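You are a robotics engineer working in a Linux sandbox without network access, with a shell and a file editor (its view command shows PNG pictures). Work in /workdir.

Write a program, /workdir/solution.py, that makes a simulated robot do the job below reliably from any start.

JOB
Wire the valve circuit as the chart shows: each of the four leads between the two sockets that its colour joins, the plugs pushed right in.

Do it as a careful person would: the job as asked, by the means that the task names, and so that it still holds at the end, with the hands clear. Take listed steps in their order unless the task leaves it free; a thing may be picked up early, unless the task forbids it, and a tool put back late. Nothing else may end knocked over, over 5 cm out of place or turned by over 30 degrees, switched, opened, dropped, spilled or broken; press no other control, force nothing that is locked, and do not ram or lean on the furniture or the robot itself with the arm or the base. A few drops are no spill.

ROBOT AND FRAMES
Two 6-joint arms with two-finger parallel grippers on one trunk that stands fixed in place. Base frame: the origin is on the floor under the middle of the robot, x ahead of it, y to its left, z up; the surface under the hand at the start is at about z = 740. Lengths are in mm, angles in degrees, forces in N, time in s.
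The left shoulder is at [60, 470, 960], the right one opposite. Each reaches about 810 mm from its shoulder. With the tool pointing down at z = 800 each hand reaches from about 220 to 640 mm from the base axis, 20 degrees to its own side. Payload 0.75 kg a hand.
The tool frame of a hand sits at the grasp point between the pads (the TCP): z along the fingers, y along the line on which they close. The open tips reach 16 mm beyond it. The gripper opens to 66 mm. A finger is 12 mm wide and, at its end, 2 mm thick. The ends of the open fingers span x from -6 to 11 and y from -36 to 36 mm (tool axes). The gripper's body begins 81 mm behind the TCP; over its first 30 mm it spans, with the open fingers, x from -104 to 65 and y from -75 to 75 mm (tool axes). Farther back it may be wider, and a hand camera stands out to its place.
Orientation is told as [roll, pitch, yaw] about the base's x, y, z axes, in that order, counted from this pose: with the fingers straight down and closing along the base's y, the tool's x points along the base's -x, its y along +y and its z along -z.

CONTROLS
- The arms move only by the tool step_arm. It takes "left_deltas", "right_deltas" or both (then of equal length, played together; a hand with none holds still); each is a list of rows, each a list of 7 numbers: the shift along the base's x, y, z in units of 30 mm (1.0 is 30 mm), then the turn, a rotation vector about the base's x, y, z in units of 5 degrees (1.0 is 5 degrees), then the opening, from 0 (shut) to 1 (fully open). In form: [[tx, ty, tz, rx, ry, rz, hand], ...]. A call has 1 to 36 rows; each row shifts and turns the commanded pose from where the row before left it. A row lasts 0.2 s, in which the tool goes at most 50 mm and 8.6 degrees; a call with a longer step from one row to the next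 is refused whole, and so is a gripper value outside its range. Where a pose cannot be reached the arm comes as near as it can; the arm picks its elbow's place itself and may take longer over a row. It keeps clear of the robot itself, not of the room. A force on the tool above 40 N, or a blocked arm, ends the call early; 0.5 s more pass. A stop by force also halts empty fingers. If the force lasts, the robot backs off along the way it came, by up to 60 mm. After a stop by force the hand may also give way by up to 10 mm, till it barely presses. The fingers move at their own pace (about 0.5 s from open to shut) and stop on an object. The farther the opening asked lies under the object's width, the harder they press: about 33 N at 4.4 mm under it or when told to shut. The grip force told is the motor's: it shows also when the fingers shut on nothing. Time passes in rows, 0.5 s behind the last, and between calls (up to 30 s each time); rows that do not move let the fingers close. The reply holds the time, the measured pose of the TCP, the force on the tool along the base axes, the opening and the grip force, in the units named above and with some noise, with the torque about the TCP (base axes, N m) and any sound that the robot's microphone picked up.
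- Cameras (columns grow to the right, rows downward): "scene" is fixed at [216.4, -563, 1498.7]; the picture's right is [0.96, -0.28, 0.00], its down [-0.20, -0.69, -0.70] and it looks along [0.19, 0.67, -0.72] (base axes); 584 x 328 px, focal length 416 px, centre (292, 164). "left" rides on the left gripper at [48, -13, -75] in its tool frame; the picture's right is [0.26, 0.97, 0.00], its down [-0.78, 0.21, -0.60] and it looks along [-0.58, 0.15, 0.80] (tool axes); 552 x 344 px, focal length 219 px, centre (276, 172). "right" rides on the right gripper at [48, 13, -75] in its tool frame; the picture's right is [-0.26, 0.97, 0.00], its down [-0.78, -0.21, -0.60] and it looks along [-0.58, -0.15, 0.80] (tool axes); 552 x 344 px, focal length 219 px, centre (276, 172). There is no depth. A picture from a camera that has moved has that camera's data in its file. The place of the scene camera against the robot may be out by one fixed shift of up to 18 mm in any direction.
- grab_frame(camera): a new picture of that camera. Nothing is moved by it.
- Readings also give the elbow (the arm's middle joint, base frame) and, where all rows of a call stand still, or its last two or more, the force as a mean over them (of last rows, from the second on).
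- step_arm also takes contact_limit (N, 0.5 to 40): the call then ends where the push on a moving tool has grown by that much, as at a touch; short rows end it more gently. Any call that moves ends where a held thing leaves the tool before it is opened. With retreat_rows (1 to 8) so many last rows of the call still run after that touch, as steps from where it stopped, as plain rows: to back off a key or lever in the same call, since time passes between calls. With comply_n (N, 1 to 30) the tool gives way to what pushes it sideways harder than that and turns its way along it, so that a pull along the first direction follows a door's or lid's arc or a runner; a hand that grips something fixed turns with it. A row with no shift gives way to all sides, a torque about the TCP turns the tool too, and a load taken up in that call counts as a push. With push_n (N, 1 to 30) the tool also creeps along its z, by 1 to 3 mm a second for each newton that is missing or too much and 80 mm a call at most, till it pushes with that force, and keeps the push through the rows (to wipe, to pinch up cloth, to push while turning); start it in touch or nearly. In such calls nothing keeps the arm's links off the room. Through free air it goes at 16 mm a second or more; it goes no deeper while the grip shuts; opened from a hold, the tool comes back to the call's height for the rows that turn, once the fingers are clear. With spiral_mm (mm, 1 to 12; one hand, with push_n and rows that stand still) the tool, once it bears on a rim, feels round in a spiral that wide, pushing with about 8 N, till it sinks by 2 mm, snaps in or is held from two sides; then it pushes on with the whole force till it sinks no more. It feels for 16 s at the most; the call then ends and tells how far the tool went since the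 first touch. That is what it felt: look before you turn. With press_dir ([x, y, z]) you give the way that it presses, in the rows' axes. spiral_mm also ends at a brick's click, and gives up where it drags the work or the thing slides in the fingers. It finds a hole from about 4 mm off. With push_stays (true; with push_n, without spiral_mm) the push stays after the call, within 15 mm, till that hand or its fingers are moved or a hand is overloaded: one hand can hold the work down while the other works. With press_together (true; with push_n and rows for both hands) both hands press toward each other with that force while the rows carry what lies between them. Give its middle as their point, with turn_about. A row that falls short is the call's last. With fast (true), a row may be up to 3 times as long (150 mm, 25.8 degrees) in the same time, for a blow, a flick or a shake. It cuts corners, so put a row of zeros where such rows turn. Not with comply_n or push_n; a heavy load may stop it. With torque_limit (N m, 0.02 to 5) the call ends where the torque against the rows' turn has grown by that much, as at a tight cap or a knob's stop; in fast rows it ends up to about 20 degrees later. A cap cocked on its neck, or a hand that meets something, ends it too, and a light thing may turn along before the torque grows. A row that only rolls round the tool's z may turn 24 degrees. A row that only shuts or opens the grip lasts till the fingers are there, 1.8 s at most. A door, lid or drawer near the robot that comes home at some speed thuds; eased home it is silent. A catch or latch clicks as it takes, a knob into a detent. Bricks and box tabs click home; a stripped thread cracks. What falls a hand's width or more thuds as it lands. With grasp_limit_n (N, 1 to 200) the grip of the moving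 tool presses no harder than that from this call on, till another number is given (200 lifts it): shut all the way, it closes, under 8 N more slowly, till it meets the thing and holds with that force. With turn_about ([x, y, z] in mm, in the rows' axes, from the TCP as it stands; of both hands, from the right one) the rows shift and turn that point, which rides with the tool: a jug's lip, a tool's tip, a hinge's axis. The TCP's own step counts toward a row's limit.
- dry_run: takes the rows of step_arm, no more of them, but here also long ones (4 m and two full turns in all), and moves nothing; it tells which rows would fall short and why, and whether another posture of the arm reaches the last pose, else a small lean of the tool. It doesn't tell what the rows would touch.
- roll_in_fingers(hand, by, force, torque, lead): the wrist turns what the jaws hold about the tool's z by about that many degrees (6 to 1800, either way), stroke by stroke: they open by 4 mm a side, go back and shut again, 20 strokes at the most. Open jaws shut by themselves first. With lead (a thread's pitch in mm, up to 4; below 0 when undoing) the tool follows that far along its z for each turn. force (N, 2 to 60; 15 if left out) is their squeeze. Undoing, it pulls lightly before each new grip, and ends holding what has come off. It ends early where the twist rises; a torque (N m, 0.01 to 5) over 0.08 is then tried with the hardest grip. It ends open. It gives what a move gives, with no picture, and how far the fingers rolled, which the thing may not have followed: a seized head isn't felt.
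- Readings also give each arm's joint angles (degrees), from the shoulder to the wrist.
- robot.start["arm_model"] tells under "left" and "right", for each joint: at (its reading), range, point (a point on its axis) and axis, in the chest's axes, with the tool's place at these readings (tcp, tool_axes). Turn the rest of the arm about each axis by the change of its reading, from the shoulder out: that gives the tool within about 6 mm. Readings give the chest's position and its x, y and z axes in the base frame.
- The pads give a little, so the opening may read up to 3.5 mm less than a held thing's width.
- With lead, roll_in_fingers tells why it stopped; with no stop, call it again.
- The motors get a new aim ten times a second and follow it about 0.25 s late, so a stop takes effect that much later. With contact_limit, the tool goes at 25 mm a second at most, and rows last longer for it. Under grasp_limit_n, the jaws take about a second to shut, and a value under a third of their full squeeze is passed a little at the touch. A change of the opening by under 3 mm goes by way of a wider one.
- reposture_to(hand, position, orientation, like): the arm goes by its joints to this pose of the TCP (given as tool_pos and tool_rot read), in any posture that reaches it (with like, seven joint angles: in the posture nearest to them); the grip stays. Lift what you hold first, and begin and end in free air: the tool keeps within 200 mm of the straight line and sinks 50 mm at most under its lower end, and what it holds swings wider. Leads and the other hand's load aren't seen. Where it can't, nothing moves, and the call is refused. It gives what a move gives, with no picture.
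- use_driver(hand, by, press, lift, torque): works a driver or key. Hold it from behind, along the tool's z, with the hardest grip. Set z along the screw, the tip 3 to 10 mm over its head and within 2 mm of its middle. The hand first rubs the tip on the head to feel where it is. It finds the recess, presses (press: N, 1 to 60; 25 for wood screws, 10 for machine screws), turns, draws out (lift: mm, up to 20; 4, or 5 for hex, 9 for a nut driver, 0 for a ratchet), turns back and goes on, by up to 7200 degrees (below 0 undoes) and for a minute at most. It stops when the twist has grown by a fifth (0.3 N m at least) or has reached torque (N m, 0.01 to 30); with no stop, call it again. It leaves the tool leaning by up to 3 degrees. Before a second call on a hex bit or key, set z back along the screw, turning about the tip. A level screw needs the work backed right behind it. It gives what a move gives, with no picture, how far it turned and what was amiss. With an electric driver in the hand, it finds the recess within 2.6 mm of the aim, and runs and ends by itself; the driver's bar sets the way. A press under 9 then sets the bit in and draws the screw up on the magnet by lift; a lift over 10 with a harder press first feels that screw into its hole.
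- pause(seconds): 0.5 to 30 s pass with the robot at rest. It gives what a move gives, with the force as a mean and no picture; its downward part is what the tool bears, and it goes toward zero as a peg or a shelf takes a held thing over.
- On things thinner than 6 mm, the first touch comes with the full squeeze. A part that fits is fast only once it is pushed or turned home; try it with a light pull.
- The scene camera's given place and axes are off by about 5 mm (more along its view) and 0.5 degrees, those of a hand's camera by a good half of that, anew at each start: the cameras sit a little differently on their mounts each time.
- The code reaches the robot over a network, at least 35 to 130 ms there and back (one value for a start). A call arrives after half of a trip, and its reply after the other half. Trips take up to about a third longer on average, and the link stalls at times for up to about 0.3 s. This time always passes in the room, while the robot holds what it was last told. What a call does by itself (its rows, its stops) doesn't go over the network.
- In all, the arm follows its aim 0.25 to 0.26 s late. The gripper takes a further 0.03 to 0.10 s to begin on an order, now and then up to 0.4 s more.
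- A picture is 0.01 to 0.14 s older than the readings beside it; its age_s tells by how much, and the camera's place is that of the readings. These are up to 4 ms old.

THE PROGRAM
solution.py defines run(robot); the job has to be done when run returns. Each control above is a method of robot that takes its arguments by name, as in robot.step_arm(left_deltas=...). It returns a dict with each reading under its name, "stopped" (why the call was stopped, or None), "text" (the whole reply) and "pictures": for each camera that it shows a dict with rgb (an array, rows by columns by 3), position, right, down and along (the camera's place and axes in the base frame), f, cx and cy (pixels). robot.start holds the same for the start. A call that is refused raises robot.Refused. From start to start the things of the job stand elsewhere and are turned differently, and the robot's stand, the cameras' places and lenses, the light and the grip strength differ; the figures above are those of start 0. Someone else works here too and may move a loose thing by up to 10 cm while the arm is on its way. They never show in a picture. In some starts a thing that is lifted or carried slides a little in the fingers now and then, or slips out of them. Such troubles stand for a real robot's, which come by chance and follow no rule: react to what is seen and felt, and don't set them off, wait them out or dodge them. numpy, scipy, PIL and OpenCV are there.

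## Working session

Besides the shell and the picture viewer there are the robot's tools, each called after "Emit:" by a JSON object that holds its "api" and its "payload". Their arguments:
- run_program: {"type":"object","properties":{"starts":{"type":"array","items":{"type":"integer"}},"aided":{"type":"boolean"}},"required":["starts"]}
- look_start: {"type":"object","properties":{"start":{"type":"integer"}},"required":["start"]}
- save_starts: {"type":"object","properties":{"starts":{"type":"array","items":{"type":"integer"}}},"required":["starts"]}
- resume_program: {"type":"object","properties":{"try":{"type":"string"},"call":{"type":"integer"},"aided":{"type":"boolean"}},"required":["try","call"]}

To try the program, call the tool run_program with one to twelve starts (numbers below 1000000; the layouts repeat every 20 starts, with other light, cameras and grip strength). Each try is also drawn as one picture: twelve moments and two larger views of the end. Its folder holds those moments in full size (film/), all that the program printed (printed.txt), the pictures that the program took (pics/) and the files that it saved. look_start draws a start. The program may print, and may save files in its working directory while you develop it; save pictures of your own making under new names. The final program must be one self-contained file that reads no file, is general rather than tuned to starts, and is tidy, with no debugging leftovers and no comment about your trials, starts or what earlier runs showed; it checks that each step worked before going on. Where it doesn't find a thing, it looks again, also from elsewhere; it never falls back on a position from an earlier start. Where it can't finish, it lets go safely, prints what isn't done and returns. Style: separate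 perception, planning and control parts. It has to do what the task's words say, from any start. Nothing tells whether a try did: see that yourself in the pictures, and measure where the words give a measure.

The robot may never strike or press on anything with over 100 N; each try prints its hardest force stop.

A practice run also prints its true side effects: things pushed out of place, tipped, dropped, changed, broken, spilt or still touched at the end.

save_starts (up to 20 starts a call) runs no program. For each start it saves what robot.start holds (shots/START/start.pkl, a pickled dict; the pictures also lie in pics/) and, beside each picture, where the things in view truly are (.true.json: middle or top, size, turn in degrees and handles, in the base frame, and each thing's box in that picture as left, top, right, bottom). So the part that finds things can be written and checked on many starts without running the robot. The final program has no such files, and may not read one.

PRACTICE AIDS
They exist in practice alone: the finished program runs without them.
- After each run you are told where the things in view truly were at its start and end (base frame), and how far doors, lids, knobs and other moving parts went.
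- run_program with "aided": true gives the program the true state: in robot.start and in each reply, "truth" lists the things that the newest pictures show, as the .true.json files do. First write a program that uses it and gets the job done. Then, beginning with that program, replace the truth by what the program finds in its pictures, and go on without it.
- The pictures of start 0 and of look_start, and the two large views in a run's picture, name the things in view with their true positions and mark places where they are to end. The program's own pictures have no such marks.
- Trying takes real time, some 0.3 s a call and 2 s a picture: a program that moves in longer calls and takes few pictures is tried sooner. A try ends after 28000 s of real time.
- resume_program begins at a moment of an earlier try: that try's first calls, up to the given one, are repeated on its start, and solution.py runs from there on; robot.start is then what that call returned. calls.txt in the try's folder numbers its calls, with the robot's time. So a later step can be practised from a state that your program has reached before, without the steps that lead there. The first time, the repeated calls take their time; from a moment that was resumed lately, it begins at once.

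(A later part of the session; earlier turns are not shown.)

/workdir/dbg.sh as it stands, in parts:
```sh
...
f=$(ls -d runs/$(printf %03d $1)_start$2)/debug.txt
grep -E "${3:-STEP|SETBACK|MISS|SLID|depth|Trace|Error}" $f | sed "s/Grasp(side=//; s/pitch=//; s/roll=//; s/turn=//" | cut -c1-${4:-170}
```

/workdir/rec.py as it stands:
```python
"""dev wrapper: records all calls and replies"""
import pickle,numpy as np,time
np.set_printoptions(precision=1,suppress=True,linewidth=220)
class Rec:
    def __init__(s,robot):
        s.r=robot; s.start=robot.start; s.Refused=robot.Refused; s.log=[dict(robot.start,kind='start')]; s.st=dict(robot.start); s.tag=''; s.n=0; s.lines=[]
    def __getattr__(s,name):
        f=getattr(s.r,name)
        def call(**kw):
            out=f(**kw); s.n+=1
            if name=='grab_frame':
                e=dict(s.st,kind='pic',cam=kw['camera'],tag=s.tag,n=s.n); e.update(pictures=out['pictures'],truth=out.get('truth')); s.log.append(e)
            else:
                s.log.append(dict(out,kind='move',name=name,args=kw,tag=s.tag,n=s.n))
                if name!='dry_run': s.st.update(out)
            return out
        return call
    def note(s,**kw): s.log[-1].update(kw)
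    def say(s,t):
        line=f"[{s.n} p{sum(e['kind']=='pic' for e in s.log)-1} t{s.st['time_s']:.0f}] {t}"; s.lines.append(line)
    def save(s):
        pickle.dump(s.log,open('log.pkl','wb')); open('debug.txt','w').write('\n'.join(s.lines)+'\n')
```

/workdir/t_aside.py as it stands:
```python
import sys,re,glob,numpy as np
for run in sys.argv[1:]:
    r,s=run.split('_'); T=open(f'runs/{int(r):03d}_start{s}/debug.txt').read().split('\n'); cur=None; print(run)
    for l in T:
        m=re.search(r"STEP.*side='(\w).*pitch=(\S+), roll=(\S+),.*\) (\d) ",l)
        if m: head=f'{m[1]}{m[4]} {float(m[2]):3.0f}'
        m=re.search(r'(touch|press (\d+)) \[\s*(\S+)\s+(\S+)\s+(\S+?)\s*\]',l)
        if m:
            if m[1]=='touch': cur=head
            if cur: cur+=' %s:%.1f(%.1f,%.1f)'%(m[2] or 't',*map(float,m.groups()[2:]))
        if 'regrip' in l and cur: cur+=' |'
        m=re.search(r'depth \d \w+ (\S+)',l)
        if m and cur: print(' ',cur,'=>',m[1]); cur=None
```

```bash
cd /workdir; grep -E "STEP|SETBACK|PULL|CROSS|MISS|pinch|depth|UNPLUG|out |PRETEND" runs/027_start148/debug.txt | sed "s/Grasp(side=//; s/pitch=//; s/roll=//; s/turn=//" | cut -c1-150 | head -120; python3 t_aside.py 27_148; tail -45 runs/027_start148/debug.txt | head -30 | cut -c1-200
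```

```text
[16 p6 t26] STEP black [-129.   186.5] 19 'left', -12.0, 0.0, 0.0) None 1.10 ([-90. 318.] 0)
[35 p11 t52] STEP black [-109.7  136.2] -32 'left', -12.0, 0.0, 0.0) None 1.20 ([-20. 310.] 0)
[55 p16 t80] STEP blue [-45.6  60. ] 20 'left', -20.0, -10.0, 0.0) None 3.00 ([-70. 262.] 0)
[77 p22 t114] PULL blue [-31.4  14.1] [-75.8  29.4] -22 'right', -12.0, 10.0, 0.0) 6.80 [-170.8   -1.8] 18
[84 p24 t123] pinch? 0.25 False
[85 p24 t125] pinch 3.10
[95 p27 t141] PULL blue [-102.8  -12.2] [-128.9    6.3] -35 'right', -12.0, 0.0, 0.0) 4.50 [-163.    55.7] -55
[102 p29 t150] pinch? -0.16 False
[103 p29 t152] pinch 2.40
[112 p31 t170] STEP blue [-73.8 246.4] 29 'left', -12.0, 0.0, 0.0) None 0.80 ([-70. 262.] 0)
[132 p36 t200] STEP blue [-134.5   30.9] -39 'left', -12.0, 0.0, 0.0) None 3.70 ([-190.  278.] 0)
[151 p40 t232] STEP red [-119.2   59.1] -26 'left', -12.0, 0.0, 0.0) 0 0.00 None
[153 p41 t235] STEP red [-112.1   59.1] -43 'left', -12.0, 0.0, 0.0) 0 0.00 None
[184 p47 t276] depth 0 red 16.95
[184 p47 t276] PRETEND short 0 16.95
[198 p49 t296] depth 0 red 17.08
[198 p49 t296] PRETEND short 0 17.08
[212 p51 t314] depth 0 red 16.95
[212 p51 t314] PRETEND short 0 16.95
[219 p53 t324] UNPLUG 0 'left', -20.0, 0.0, 0.0) ([-130.  166.] 0)
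[223 p53 t330] out [-51.4  -3.4 -10. ] 11.80
[230 p54 t340] SETBACK the red plug did not go right in
[234 p55 t344] STEP red [-124.7  165.5] -3 'left', -12.0, 0.0, 0.0) 0 0.00 None
[266 p61 t387] depth 0 red 16.90
[266 p61 t387] STEP red [-124.3  -34.3] -25 'left', -28.0, 0.0, 0.0) 2 2.40 None
[272 p64 t398] STEP red [-167.9   16.8] -54 'left', -20.0, 0.0, 0.0) 2 0.70 None
[303 p70 t442] depth 2 red 16.90
[303 p70 t442] STEP green [-135.2 -141.6] -31 'right', -12.0, 0.0, 0.0) 5 0.00 None
[335 p76 t489] depth 5 green 16.98
[335 p76 t489] STEP green [-157.9 -183.5] -31 'right', -12.0, 0.0, 0.0) 6 0.00 None
[337 p77 t492] STEP green [-153.6 -196.7] -52 'right', -12.0, 0.0, 0.0) 6 0.00 None
[368 p83 t533] depth 6 green 16.97
[371 p84 t540] STEP blue [-101.5  276.9] 35 'left', -20.0, 0.0, 0.0) 7 1.70 ([-180.  -10.] -25)
[388 p88 t563] STEP blue [-163.5  327.1] 46 'left', -20.0, 0.0, 0.0) 3 1.70 None
[390 p89 t568] STEP blue [-165.   327.4] 62 'left', -20.0, 0.0, 0.0) 3 1.70 None
[392 p90 t570] CROSSED?
[394 p91 t574] SETBACK a lead lies across the blue plug
[399 p92 t580] PULL blue [-168.7  319.7] [-183.8  291.4] 64 'left', -12.0, 0.0, 0.0) 5.70 [-197.3  152.1] 84
[406 p94 t590] pinch? -0.33 False
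[407 p94 t591] pinch 2.50
[413 p95 t603] STEP blue [-163.7   14.7] -58 'right', -12.0, 0.0, 0.0) 3 1.60 None
[445 p101 t651] depth 3 blue 17.12
[448 p102 t659] STEP blue [-173.8  222.1] 73 'left', -12.0, 0.0, 0.0) 7 1.60 ([-210.  134.] 25)
[465 p106 t683] STEP blue [-217.9  151. ] 77 'right', -20.0, 0.0, 0.0) 7 0.70 None
[497 p112 t731] depth 7 blue 16.93
[497 p112 t731] PRETEND short 7 16.93
[511 p114 t749] depth 7 blue 16.84
[511 p114 t749] PRETEND short 7 16.84
[525 p116 t767] depth 7 blue 16.85
[525 p116 t767] PRETEND short 7 16.85
[532 p118 t777] UNPLUG 7 'right', -20.0, 0.0, 0.0) ([-110. -258.] 0)
[536 p118 t783] out [-48.7   0.1  -7.2] 11.70
[543 p119 t793] SETBACK the blue plug did not go right in
[547 p120 t797] STEP blue [-132.4 -245.7] -106 'right', -12.0, 0.0, 0.0) 7 0.00 None
[578 p126 t840] depth 7 blue 17.12
[581 p127 t847] STEP black [-25.3 314.4] 12 'left', -20.0, 0.0, 0.0) 4 1.90 ([-180.  -10.] -25)
[598 p131 t872] STEP black [-84.5 324.1] 0 'left', -12.0, 0.0, 0.0) 1 0.10 None
[600 p132 t877] STEP black [-86.8 313.2] 50 'left', -12.0, 0.0, 0.0) 1 0.10 None
[631 p138 t919] depth 1 black 16.81
[631 p138 t919] STEP black [-180.5   -9.4] -64 'right', -12.0, 0.0, 0.0) 4 0.20 None
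[663 p144 t967] depth 4 black 16.57
[665 p145 t970] depth 6 green 16.85
[665 p145 t970] depth 7 blue 16.96
[667 p146 t972] depth 4 black 16.37
[667 p146 t972] depth 5 green 16.82
[670 p147 t980] depth 2 red 16.49
[670 p147 t980] depth 3 blue 16.68
[670 p147 t980] PRETEND short 3 16.68
[685 p149 t1007] depth 3 blue 16.70
[685 p149 t1007] PRETEND short 3 16.70
[699 p151 t1028] depth 3 blue 16.94
[699 p151 t1028] PRETEND short 3 16.94
[706 p153 t1037] UNPLUG 3 'right', -20.0, 0.0, 0.0) ([-140. -258.] 0)
[710 p153 t1044] out [-63.3  13.5 -14.1] 11.70
[717 p154 t1056] SETBACK the blue plug did not go right in
[721 p155 t1061] STEP blue [ -11.2 -305.9] -41 'right', -20.0, 10.0, 0.0) 3 2.00 None
[722 p155 t1062] SETBACK the right arm was stopped: stopped in row 1 (right hand): the held thing left the tool; the commanded pose is now the measure
27_148
  l0 -12 t:1.6(-0.6,0.2) 6:5.5(-0.2,-0.0) 10:12.9(-0.6,0.8) 14:17.2(-0.6,1.6) | 12:16.2(0.0,0.1) 15:16.2(0.0,0.1) 17:16.3(-0.2,0.1) => 16.95
  l0 -12 t:1.6(-0.4,-0.7) 6:5.3(-0.3,0.1) 10:12.1(-0.3,0.4) 14:16.9(-0.6,1.6) | 12:16.3(0.1,0.3) 15:16.5(0.1,0.3) 18:18.0(0.1,0.8) => 16.90
  l2 -20 t:-0.3(-2.0,0.3) 6:4.5(-0.7,0.7) 10:11.6(-1.0,0.9) 14:15.8(-1.0,1.0) | 12:16.1(-0.7,0.3) 15:16.2(-0.6,0.3) 18:16.7(-0.3,0.4) => 16.90
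  r5 -12 t:2.5(0.4,-0.1) 6:6.6(0.1,-0.2) 10:13.4(0.6,0.7) 14:17.5(0.3,0.7) | 12:16.4(-0.6,-0.1) 15:16.5(-0.5,-0.2) 17:18.0(-0.3,0.4) => 16.98
  r6 -12 t:1.6(0.3,-0.9) 6:6.9(0.1,0.2) 10:14.2(0.2,0.7) 14:16.4(0.0,0.7) | 12:17.9(-1.2,0.3) 15:18.2(-1.1,0.3) 17:19.5(-0.8,0.9) => 16.97
  r3 -12 t:0.7(1.2,0.0) 6:5.5(-0.3,1.1) 10:13.1(0.4,1.0) 14:17.3(0.0,1.2) | 12:16.2(-0.8,-0.7) 15:16.4(-0.8,-0.6) 18:16.5(-0.7,-0.7) => 17.12
  r7 -20 t:0.8(0.2,-0.3) 6:4.0(0.2,0.6) 10:11.6(0.5,2.5) 14:16.2(0.6,2.2) | 12:16.5(-1.6,0.1) 15:16.7(-1.2,0.2) 18:20.1(-0.9,2.9) => 16.93
  r7 -12 t:1.9(0.5,-0.2) 6:7.1(0.6,0.4) 10:15.0(0.6,0.4) 14:17.1(0.6,1.0) | 12:16.2(-2.1,0.4) 15:16.2(-2.0,0.4) 17:16.9(-1.8,0.3) => 17.12
  l1 -12 t:1.2(-0.9,0.0) 6:8.0(-0.2,1.3) 10:13.5(-0.5,1.7) 14:17.0(-0.3,1.9) | 12:16.4(-0.3,0.3) 15:16.4(-0.4,0.3) 17:16.8(-0.4,0.3) => 16.81
  r4 -12 t:1.4(-0.2,0.8) 6:6.3(-0.4,1.0) 10:13.6(-0.2,1.0) 14:15.2(-0.2,1.0) | 12:16.8(-1.7,0.0) 15:17.9(-1.6,0.3) 18:18.4(-1.4,0.5) => 16.57
[732 p159 t1072] seen ()
[734 p160 t1075] look right (False [ 0.1  0.2  0.1  0.  -0.   0.1] [-0.2  0.2 -0. ])
[734 p160 t1075] seen ()
[737 p161 t1081] look left (False [-0.  -0.2 -0.1 -0.   0.1 -0. ] [ 0.1 -0.2  0.2])
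[737 p161 t1081] seen ()
[739 p162 t1084] look left (False [ 0.3  0.2 -0.  -0.  -0.1  0.1] [-0.4  0.2  0. ])
[739 p162 t1084] seen ()
[741 p163 t1086] look left (False [-0.2  0.1 -0.1  0.   0.1  0. ] [0.3 0.1 0.2])
[741 p163 t1086] seen ()
[743 p164 t1088] look left (False [ 0.4 -0.2 -0.1 -0.1 -0.   0.1] [-0.4 -0.2  0.1])
[743 p164 t1088] seen ()
[745 p165 t1091] look left None
[745 p165 t1091] seen ()
[747 p166 t1093] look left (False [ 0.3  0.2  0.   0.  -0.1  0.1] [-0.3  0.3 -0. ])
[747 p166 t1093] seen ()
[749 p167 t1096] look left (False [-0.2  0.1 -0.1  0.   0.1  0. ] [0.3 0.2 0.2])
[749 p167 t1096] seen ()
[751 p168 t1098] look left (False [ 0.1 -0.1  0.1 -0.1 -0.1  0. ] [-0.2 -0.2 -0. ])
[751 p168 t1098] seen ()
[754 p169 t1103] look right None
[754 p169 t1103] seen ()
[756 p170 t1106] look right (False [-0.2  0.1  0.1  0.  -0.  -0. ] [ 0.1  0.  -0.2])
[756 p170 t1106] seen ()
[758 p171 t1108] look right (False [-0.3  0.1 -0.1  0.   0.1  0. ] [0.4 0.2 0.3])
[758 p171 t1108] seen ()
[760 p172 t1111] look right (False [-0.   0.2  0.1  0.1 -0.   0.1] [-0.1  0.4 -0.1])
[760 p172 t1111] seen ()
[762 p173 t1113] look right None
[762 p173 t1113] seen ()
[764 p174 t1116] look right (False [ 0.1  0.  -0.   0.  -0.   0. ] [-0.1  0.1  0. ])
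```

```bash
cd /workdir; ls; wc -l src/*.py; cat build.py; cat faults.py
```

```text
__pycache__
build.py
dbg.sh
dev.py
exp12.py
exp9.py
exp_push.py
faults.py
final.py
fits.pkl
hybrid.py
kin.py
meas.py
meas2.py
montage.py
o.txt
pics
pics.py
prog.py
prog22.py
rec.py
replay.py
runs
shots
solution.py
src
src_v1
src_v2
src_v3
src_v4
src_v5
start0
t_aside.py
t_black.py
t_black2.py
t_black3.py
t_chart.py
t_dep.py
t_err.py
t_find.py
t_fing.py
t_fing2.py
t_fing3.py
t_force.py
t_geo.py
t_held.py
t_k.py
t_mask.py
t_match.py
t_order.py
t_plug.py
t_rail.py
t_reach.py
t_replay.py
t_seat.py
t_seat2.py
t_shape.py
t_shape2.py
t_side.py
t_stall.py
t_stand.py
t_stiff.py
t_tips.py
t_top.py
t_view.py
t_z.py
view
   48 src/a_head.py
   71 src/b_geom.py
  240 src/c_vis.py
  318 src/d_plug.py
   61 src/d_seen.py
  118 src/e_model.py
  414 src/f_plan.py
  157 src/g_arm.py
  440 src/h_job.py
 1867 total
import glob,sys,re
def source(): return ''.join(open(f).read() for f in sorted(glob.glob('/workdir/src/*.py')))
DEV='''

# ---- DEV
REC=None
def _fmt(a):
    if isinstance(a,(list,tuple)): return '('+' '.join(_fmt(x) for x in a)+')'
    if isinstance(a,(float,np.floating)): return '%.2f'%a
    return str(a)
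def debug(*a):
    if REC is not None: REC.say(' '.join(_fmt(x) for x in a))
def record(view):
    if REC is not None: REC.note(camera=(view.camera.R,view.camera.p),tool=(view.tool.R,view.tool.p),ground=view.ground,on_rail=view.on_rail)
    return view
'''
SOL='''import sys; sys.path.insert(0,'/workdir')
import traceback
from rec import Rec
%s
_run=run
def run(robot):
    global REC
    REC=Rec(robot)
    try: _run(REC)
    except Exception: traceback.print_exc(file=sys.stdout); REC.say(traceback.format_exc())
    REC.save()
'''
def final():
    text=re.sub(r'^ *debug\(.*\n','',source(),flags=re.M)
    text=text.replace('record(View(picture, camera, self.tool, self.ground, on_rail))','View(picture, camera, self.tool, self.ground, on_rail)')
    assert 'debug' not in text and 'record' not in text
    return text.rstrip()+'\n'
if __name__=='__main__':
    open('/workdir/final.py','w').write(final())
    if 'final' in sys.argv: open('/workdir/solution.py','w').write(final())
    open('/workdir/prog.py','w').write(source()+DEV)
    if 'dev' in sys.argv: open('/workdir/solution.py','w').write(SOL%(source().replace('print(f"Setback: {reason}.")','print(f"Setback: {reason}."); debug("SETBACK",reason)')+DEV))

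# ---- dev only: pretend that some plugs are short, to exercise the unplugging
_depth_in=Wiring.depth_in
_calls=Counter()
def depth_in(self,socket,view=None):
    d=_depth_in(self,socket,view); _calls[socket]+=1
    if (socket in (0,7) and _calls[socket]<=3) or (socket==3 and 2<=_calls[socket]<=4):
        debug('PRETEND short',socket,d); return 14.7
    return d
Wiring.depth_in=depth_in
```

```bash
cd /workdir; cat src/h_job.py
```

```text
class Wiring:
    """The job: look, then take one plug after the other to its socket, then check them all."""
    MOST_STEPS, MOST_SEARCHES, MOST_PULLS, MOST_UNPLUGGINGS = 50, 3, 3, 2
    HOVER = 45.0
    RISE = 0.06    # of the hand, for each newton with which it pushes forward
    # How far short of its stop a pin may seem: at first, and after each further push.
    SHORT = (0.3, 0.5, 1.2)
    # Where to try the pin, (y, z) from where the socket should be.
    TRIES = ((0.0, 0.0), (0.0, 0.0), (0.0, -2.0), (0.0, 2.0), (2.0, 0.0), (-2.0, 0.0))

    def __init__(self, robot):
        chest = Pose(np.transpose(robot.start["chest axes"]), np.array(robot.start["chest position"]))
        self.calibration = Calibration({side: Kinematics(robot.start["arm_model"][side], chest) for side in SIDES})
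        self.arms = {side: Arm(robot, side, self.calibration) for side in SIDES}
        self.bench = Bench()
        self.planner = Planner(self.calibration, self.bench)
        self.schedule = None
        self.arm = self.arms["left"]    # the one that may be over the table
        self.held = None                # the plug's pose in its tool's frame
        self.origin = None              # the tool's pose in which that plug can be laid back
        self.pulls = Counter()          # for each lead
        self.unpluggings = Counter()    # for each socket
        self.searches = 0               # in vain since the last plug went in

    # ---- moving and looking

    def from_base(self, position, angles):
        return self.calibration.rail.inverse() @ tool_pose(position, angles)

    def travel(self, goal, opening=None):
        widest = max(self.arm.opening, opening or 0.0)
        self.arm.go(*self.planner.way(self.arm.tool, goal, widest, self.held), opening=opening)

    def park(self):
        self.travel(self.from_base([280, SIDES[self.arm.side] * 380, 1000], [0, 0, 0]))

    def use(self, side):
        if side != self.arm.side:
            self.park()
            self.arm = self.arms[side]

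    def look(self):
        return self.arm.look(self.bench.taken)

    def view_from(self, x, y, z, pitch, side=None):
        """Look with open fingers from a place, or from as near to it as a hand gets."""
        side = side or self.planner.nearer_hand(y)
        poses = [tool_pose([x - 5 * k, y + 10 * k * SIDES[side], z], [0, pitch, 0]) for k in range(40)]
        self.use(side)
        self.travel(min(poses, key=lambda pose: max(1.5, self.planner.strain(side, pose))), FULL_OPENING)
        return self.look()

    def view_over(self, x, y, side=None):
        """Look straight down on a part of the table."""
        return self.view_from(min(x, -70.0), np.clip(y, -320, 320), 150, 10, side)

    def survey(self):
        """Find the rail with each hand's camera, then read the chart."""
        for side in ("right", "left"):
            sign = SIDES[side]
            self.use(side)
            for x, y, z, yaw in ((290, 30, 935, -10), (260, -20, 910, -20), (300, 150, 930, 0), (240, 40, 960, -10)):
                self.travel(self.from_base([x, sign * y, z], [0, -50, sign * yaw]), FULL_OPENING)
                view = self.look()
                if view.on_rail:
                    break
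            else:
                raise Failure(f"the {side} camera does not find the modules")
            self.bench.note_chart(view)
            self.bench.note_plugs(view)
            self.bench.note_chart(self.view_from(-130, sign * 80, 80, -50, side))
            self.bench.note_plugs(self.view_from(-190, sign * 170, 90, -15, side))
        for y in (70, 140, 210, 0, -70, -140, -210):
            if self.bench.wiring is None:
                self.bench.note_chart(self.view_from(-120, y, 90, -55))
        if self.bench.wiring is None:
            raise Failure("the chart cannot be read")
        debug('wiring', sorted(self.bench.wiring.items()), self.calibration.state)

    def search(self):
        """Look over the table until every plug that is still to go in has been found."""
        sign, shift = SIDES[self.arm.side], 30 * self.searches
        places = ((-170, 260, 90, -12), (-180, 60, 90, -12), (-90, 130, 150, 10), (-290, 150, 110, -5))
        for way, (x, y, z, pitch) in itertools.product((sign, -sign), places):
            if not self.bench.all_found:
                self.bench.note_plugs(self.view_from(x, way * (y + shift), z, pitch))
        self.searches += not self.bench.all_found

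    # ---- taking and laying down

    @property
    def holds_plug(self):
        return 10.0 < self.arm.opening < 13.2

    def touch_down(self, goal):
        """Lower the tool to a pose in which it meets the table, and leave it there without a load."""
        self.arm.steer(goal.shifted(-3 * UP), PAD, -UP, learn=0.0)
        self.arm.relax()

    def pick(self, plug, grasp):
        """Take up a lying plug and lift it; False if it does not lie as planned."""
        self.use(grasp.side)
        arm, hover = self.arm, grasp.tool(plug.pose).shifted(self.HOVER * UP)
        self.travel(hover, LOOK_OPENING)
        view = self.look()
        planned, plug = plug, self.bench.find_again(plug, view)
        if plug is None:
            if self.bench.doubt(planned) > 1:
                raise Hindered(f"the {planned.colour} plug does not show from close by")
            return False
        if self.pulls[plug.colour] < self.MOST_PULLS and is_crossed(view, plug):
            debug('CROSSED?')
            if is_crossed(self.view_over(*plug.pose.p[:2], arm.side), plug):
                raise Hindered(f"a lead lies across the {plug.colour} plug")
            self.travel(hover, LOOK_OPENING)
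        arm.steer(grasp.tool(plug.pose).shifted(25 * UP), PAD, -UP)
        pose = refit_plug(self.look(), plug.colour, plug.pose, LYING_SPREAD)
        if pose is None:
            raise Hindered(f"the {plug.colour} plug does not show under the hand")
        arm.steer(grasp.tool(pose).shifted(13 * UP), PAD, -UP, opening=GRASP_OPENING)
        self.touch_down(grasp.tool(pose))
        view = self.look()
        debug('tips', tip_height(view.tool, arm.opening), grasp.tool(pose).step_to(arm.tool))
        if tip_height(view.tool, arm.opening) > 4.5:
            raise Hindered(f"the fingers do not get down beside the {plug.colour} plug")
        pose = refit_plug(view, plug.colour, pose, LYING_SPREAD / 4) or pose
        arm.set_opening(0.0)
        debug('shut', arm.opening)
        if not self.holds_plug:
            raise Hindered(f"the fingers do not close on the {plug.colour} plug alone")
        self.held, self.origin = between_pads(view.tool, lying_plug(*pose.p[:2], pose.heading)), view.tool
        self.bench.forget(plug)
        arm.go(*self.planner.lift(arm.side, arm.tool, self.held), stride=12.0)
        return True

    def set_down(self, goal):
        """Carry the plug until the tool has this pose on the table, and let go of it."""
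        goal = goal.shifted(UP * max(0.0, -tip_height(goal, 2 * PLUG_RADIUS)))
        self.travel(goal.shifted(20 * UP))
        self.arm.steer(goal.shifted(8 * UP), PAD, -UP, learn=0.0)
        self.arm.steer(goal.shifted(-3 * UP), PAD, -UP, learn=0.0)
        self.let_go()

    def lay_down(self, colour, spot):
        """Lay the held plug on a spot, and look where it has come to rest."""
        self.set_down(spot @ self.held.inverse())
        self.bench.lying.append(Plug(colour, spot, 0.5))
        self.bench.note_plugs(self.look())

    def let_go(self):
        """Open the fingers and draw them off the plug."""
        self.arm.relax()
        self.arm.set_opening(LOOK_OPENING)
        self.held = self.origin = None
        tool = self.arm.tool
        self.arm.go(tool.shifted(-22 * tool.R[:, 2] - 3 * FORWARD), tool.shifted(50 * UP - 30 * FORWARD), stride=15.0)

    def pinch(self, place, grasp):
        """Close the fingers on a lying lead, and on nothing else."""
        self.use(grasp.side)
        arm, goal = self.arm, grasp.tool(place.pose)
        self.travel(goal.shifted(self.HOVER * UP), GRASP_OPENING + 4)
        self.look()
        for height in (25, 12):
            arm.steer(goal.shifted(height * UP), PAD, -UP)
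        self.touch_down(goal)
        view = self.look()
        debug('pinch?', tip_height(view.tool, arm.opening), foreign_between_fingers(view, place.colour))
        if tip_height(view.tool, arm.opening) < 3.0 and not foreign_between_fingers(view, place.colour):
            arm.set_opening(0.0)
        debug('pinch', arm.opening)
        if not 0.8 < arm.opening < 9.0:
            self.bench.missed.append(place)
            raise Setback(f"the fingers do not get at the {place.colour} lead alone")

    def pull_free(self, plug):
        """Draw a plug that cannot be taken where it lies to a free place, by its lead."""
        self.pulls[plug.colour] += 1
        view = self.view_over(*plug.pose.p[:2])
        seen = self.bench.find_again(plug, view)
        plug = seen or plug
        room = Room(view, plug)
        if seen is None and len(room.lead) <= 3:
            return
        step = self.planner.pull(plug, room)
        if step is None:
            raise Setback(f"the {plug.colour} lead cannot be got at")
        debug('PULL', plug.colour, plug.pose.p[:2], step.plug.pose.p[:2], round(step.plug.pose.heading), step.grasp, round(step.cost, 1), step.spot.p[:2], round(step.spot.heading))
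        self.pinch(step.plug, step.grasp)
        self.bench.forget(plug)
        start = step.grasp.tool(step.plug.pose)
        way = start.step_to(step.grasp.tool(step.spot))
        arc = [start.moved(share * way).shifted(height * UP) for share, height in ((0.35, 40), (0.65, 40), (1.0, 6))]
        self.arm.go(*arc, stride=12.0)
        self.let_go()
        self.bench.note_plugs(self.view_over(*(step.spot.p[:2] + plug.pose.p[:2]) / 2, self.arm.side))

    # ---- plugging in

    def check_held(self, colour):
        """Look whether the plug is still in the fingers, and how it sits there."""
        held = fit_held_plug(self.look(), colour, self.held) if self.arm.opening > 9.0 else None
        if held is None:
            raise Setback(f"the {colour} plug does not sit in the fingers")
        self.held = held

    def pin(self, socket):
        """Where the held plug's tip is from the socket's mouth."""
        return (self.arm.tool @ self.held)(PIN_TIP) - SOCKETS[socket]

    def push(self, socket, force, farthest=8.0):
        """Push the held plug on along the socket's axis; returns its pin's depth, or 0 if it has skidded aside."""
        depth, *aside = self.pin(socket)
        shift = np.r_[np.clip(PIN_LENGTH - depth, 0.0, farthest), np.negative(aside) * (depth > 3)]
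        self.arm.press(self.held(PIN_TIP), FORWARD, force, shift - self.RISE * force * UP)
        depth, *aside = self.pin(socket)
        debug('press', round(force), self.pin(socket))
        return depth if np.linalg.norm(aside) < 5.0 else 0.0

    def grip_in_socket(self, socket, depth):
        """Close the fingers on a plug in its socket; whether they hold it."""
        self.arm.set_opening(0.0)
        debug('regrip', self.arm.opening)
        self.held = between_pads(self.arm.tool, plug_in_socket(socket, depth))
        return self.holds_plug

    def push_home(self, socket, depth):
        """Take a fresh grip, which does not cock the plug, and push it to its stop as hard as the grip allows."""
        if self.grip_in_socket(socket, depth):
            for force in np.linspace(12.0, np.clip(0.8 * self.arm.squeeze, 16.0, 22.0), 3):
                if not 0.0 < self.push(socket, force) < PIN_LENGTH + 3:
                    break
        self.let_go()

    def insert(self, socket, colour):
        arm = self.arm
        roll = self.planner.roll_for(arm.side, self.held, socket)[1] or 0.0

        def goal(depth, offset=(0.0, 0.0)):
            return plug_in_socket(socket, depth, roll).shifted(np.r_[0.0, offset]) @ self.held.inverse()

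        self.travel(goal(-45))
        self.check_held(colour)
        for offset in self.TRIES:
            arm.go(goal(-22, offset))
            self.check_held(colour)
            tip = self.held(PIN_TIP)
            for depth in (-14, -8, -4, -3, -2):
                arm.steer(goal(depth, offset), tip, FORWARD)
                debug('steer', depth, self.pin(socket))
                if depth >= -4 and np.linalg.norm(self.pin(socket)[1:] - offset) < 0.9:
                    break
            arm.steer(goal(2, offset), tip, FORWARD, learn=0.0)
            debug('touch', self.pin(socket))
            if self.push(socket, 6, farthest=2.0) > 0.9 and self.push(socket, 10) > 3.0 and self.push(socket, 14) > 8.0:
                self.bench.taken.add(socket)
                self.origin, depth = None, self.pin(socket)[0]
                arm.relax()
                arm.set_opening(GRASP_OPENING)
                return self.push_home(socket, min(depth, PIN_LENGTH))
            debug('MISS')
            self.back_off()
        raise Setback(f"the {colour} plug does not find its socket")

    def back_off(self):
        self.arm.relax()
        self.arm.go(self.arm.tool.shifted(-35 * FORWARD), stride=12.0)

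    # ---- checking and mending

    def straddle(self, socket, depth):
        """Bring the open fingers to both sides of a plug in its socket."""
        grasp, goal = self.planner.hold_in_socket(socket, depth)
        down = goal.R[:, 2]
        self.use(grasp.side)
        self.travel(goal.shifted(-self.HOVER * down), LOOK_OPENING)
        self.look()
        for height in (25, 12, 0):
            self.arm.steer(goal.shifted(-height * down), PAD, down)
        return grasp

    def unplug(self, socket, depth):
        """Pull a plug out and lay it down, so that whatever is caught before it comes free."""
        plug = Plug(self.bench.wiring[socket], plug_in_socket(socket, depth), 1.0)
        room = Room(self.view_over(-140, plug.y), plug)
        grasp = self.straddle(socket, depth)
        spot = self.planner.spot_for(Task(plug, socket), grasp, room)[1]
        debug('UNPLUG', socket, grasp, spot and (spot.p[:2], round(spot.heading)))
        if spot is None or not self.grip_in_socket(socket, depth):
            raise Setback(f"the {plug.colour} plug cannot be pulled out")
        self.arm.press(self.held(PIN_TIP), -FORWARD, 8.0, -depth * FORWARD)
        self.back_off()
        debug('out', self.pin(socket), self.arm.opening)
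        if not self.holds_plug or self.pin(socket)[0] > -5:
            raise Setback(f"the {plug.colour} plug does not come out with the fingers")
        self.bench.taken.discard(socket)
        self.origin = spot @ self.held.inverse()
        self.lay_down(plug.colour, spot)

    def depth_in(self, socket, view=None):
        """How deep the socket's plug is in, from this view or else from others."""
        colour = self.bench.wiring[socket]
        others = (self.view_from(x, SOCKET_Y[socket] + y, 55, -15) for x, y in ((-45, 0), (-65, 20), (-65, -20)))
        for view in itertools.chain([view] if view else [], others):
            depth = plug_depth(view, colour, socket) if view.on_rail else None
            debug('depth', socket, colour, depth)
            if depth is not None:
                return depth
        if stands_before(view, colour, socket):
            return PIN_LENGTH - 1.0    # not measured: it passes only once it has been pushed again
        self.bench.taken.discard(socket)
        raise Setback(f"the {colour} plug does not show in its socket")

    def secure(self, socket, view):
        """See that the socket's plug is right in. If it is not, push it again, and in the end pull it out."""
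        self.bench.right_in.discard(socket)
        depth = self.depth_in(socket, view)
        for pushes, short in enumerate(self.SHORT):
            if pushes:
                self.straddle(socket, depth)
                self.push_home(socket, depth)
                depth = self.depth_in(socket)
            if depth > PIN_LENGTH - short:
                self.bench.right_in.add(socket)
                return
        if self.unpluggings[socket] < self.MOST_UNPLUGGINGS:
            self.unpluggings[socket] += 1
            self.unplug(socket, depth)
            raise Setback(f"the {self.bench.wiring[socket]} plug did not go right in")

    def inspect(self):
        """Look at all the plugs once more."""
        for module in sorted(range(len(MODULE_Y)), key=lambda m: -SIDES[self.arm.side] * MODULE_Y[m]):
            view = self.view_from(-45, MODULE_Y[module], 60, -18)
            self.secure(2 * module, view)
            self.secure(2 * module + 1, view)
        if len(self.bench.right_in) < len(SOCKETS):
            raise Failure("a plug does not go right in")

    # ---- the whole job

    def choose(self):
        """The next task and the step for it, if any. A plug is laid down only where the table was seen bare."""
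        task, view = self.schedule.next_task(), None
        while task is not None:
            step = None if task.socket is None else self.planner.direct(task.plug, task.socket)
            if step is not None:
                return task, step
            if view is not None:
                return task, self.planner.shift(task, Room(view, task.plug))
            side = self.planner.nearer_hand(task.plug.y)
            if task.socket is None:
                view = self.view_over(-100, task.aside, side)
            else:
                view = self.view_over(-140, np.median([task.plug.y, self.planner.middle, SOCKET_Y[task.socket]]), side)
            self.bench.note_plugs(view)
            task = self.schedule.next_task()
        return None, None

    def do(self, task, step):
        colour = step.plug.colour
        debug('STEP', colour, step.plug.pose.p[:2], round(step.plug.pose.heading), step.grasp, task.socket, round(step.cost, 1), step.spot and (step.spot.p[:2], round(step.spot.heading)))
        if not self.pick(step.plug, step.grasp):
            return
        if step.spot is None:
            self.insert(step.socket, colour)
            self.searches = 0
            view = self.look()
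            self.bench.note_plugs(view)
            self.secure(step.socket, view)
        else:
            swing = self.planner.swing(step) if task.socket is None else None
            if swing is not None:
                self.travel(swing)
            self.lay_down(colour, step.spot)

    def advance(self):
        """Bring one plug nearer to its socket."""
        if not self.bench.all_found and (self.searches == 0 or not self.bench.lying):
            if self.searches == self.MOST_SEARCHES:
                raise Failure("a plug is not to be found")
            self.search()
        if self.schedule is None:
            self.schedule = Schedule(self.bench, self.planner)
            debug('ORDER', self.schedule.order)
        task, step = self.choose()
        if task is None:
            return
        self.schedule.moves_aside[task.plug.colour] += task.socket is None
        if step is None:
            return self.pull_free(task.plug)
        try:
            self.do(task, step)
        except Hindered as reason:
            print(f"Setback: {reason}.")
            self.let_go()
            self.pull_free(step.plug)

    def recover(self):
        """After a setback: lay back what the hand still holds, or else just open it and draw back."""
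        origin, self.origin = self.origin, None
        if origin is not None and self.arm.opening > 3.0:
            if (self.arm.tool @ self.held)(PIN_TIP)[0] > -15:
                self.back_off()
            self.set_down(origin)
        else:
            self.let_go()
        self.bench.note_plugs(self.look())

    def run(self):
        self.survey()
        upset = False
        for _ in range(self.MOST_STEPS):
            try:
                if upset:
                    self.recover()
                    upset = False
                if len(self.bench.taken) == len(SOCKETS):
                    return self.inspect()
                self.advance()
            except Setback as reason:
                print(f"Setback: {reason}.")
                upset = True
        raise Failure("too many setbacks")


def run(robot):
    job = Wiring(robot)
    try:
        job.run()
        print("All eight plugs are right in.")
    except (Failure, Setback, robot.Refused) as reason:
        print(f"Giving up: {reason}. Sockets that have no plug right in, counted from the left:",
              [socket + 1 for socket in range(len(SOCKETS)) if socket not in job.bench.right_in])
        with contextlib.suppress(Setback, robot.Refused):
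            job.recover()
    with contextlib.suppress(Setback, robot.Refused):
        job.park()
```

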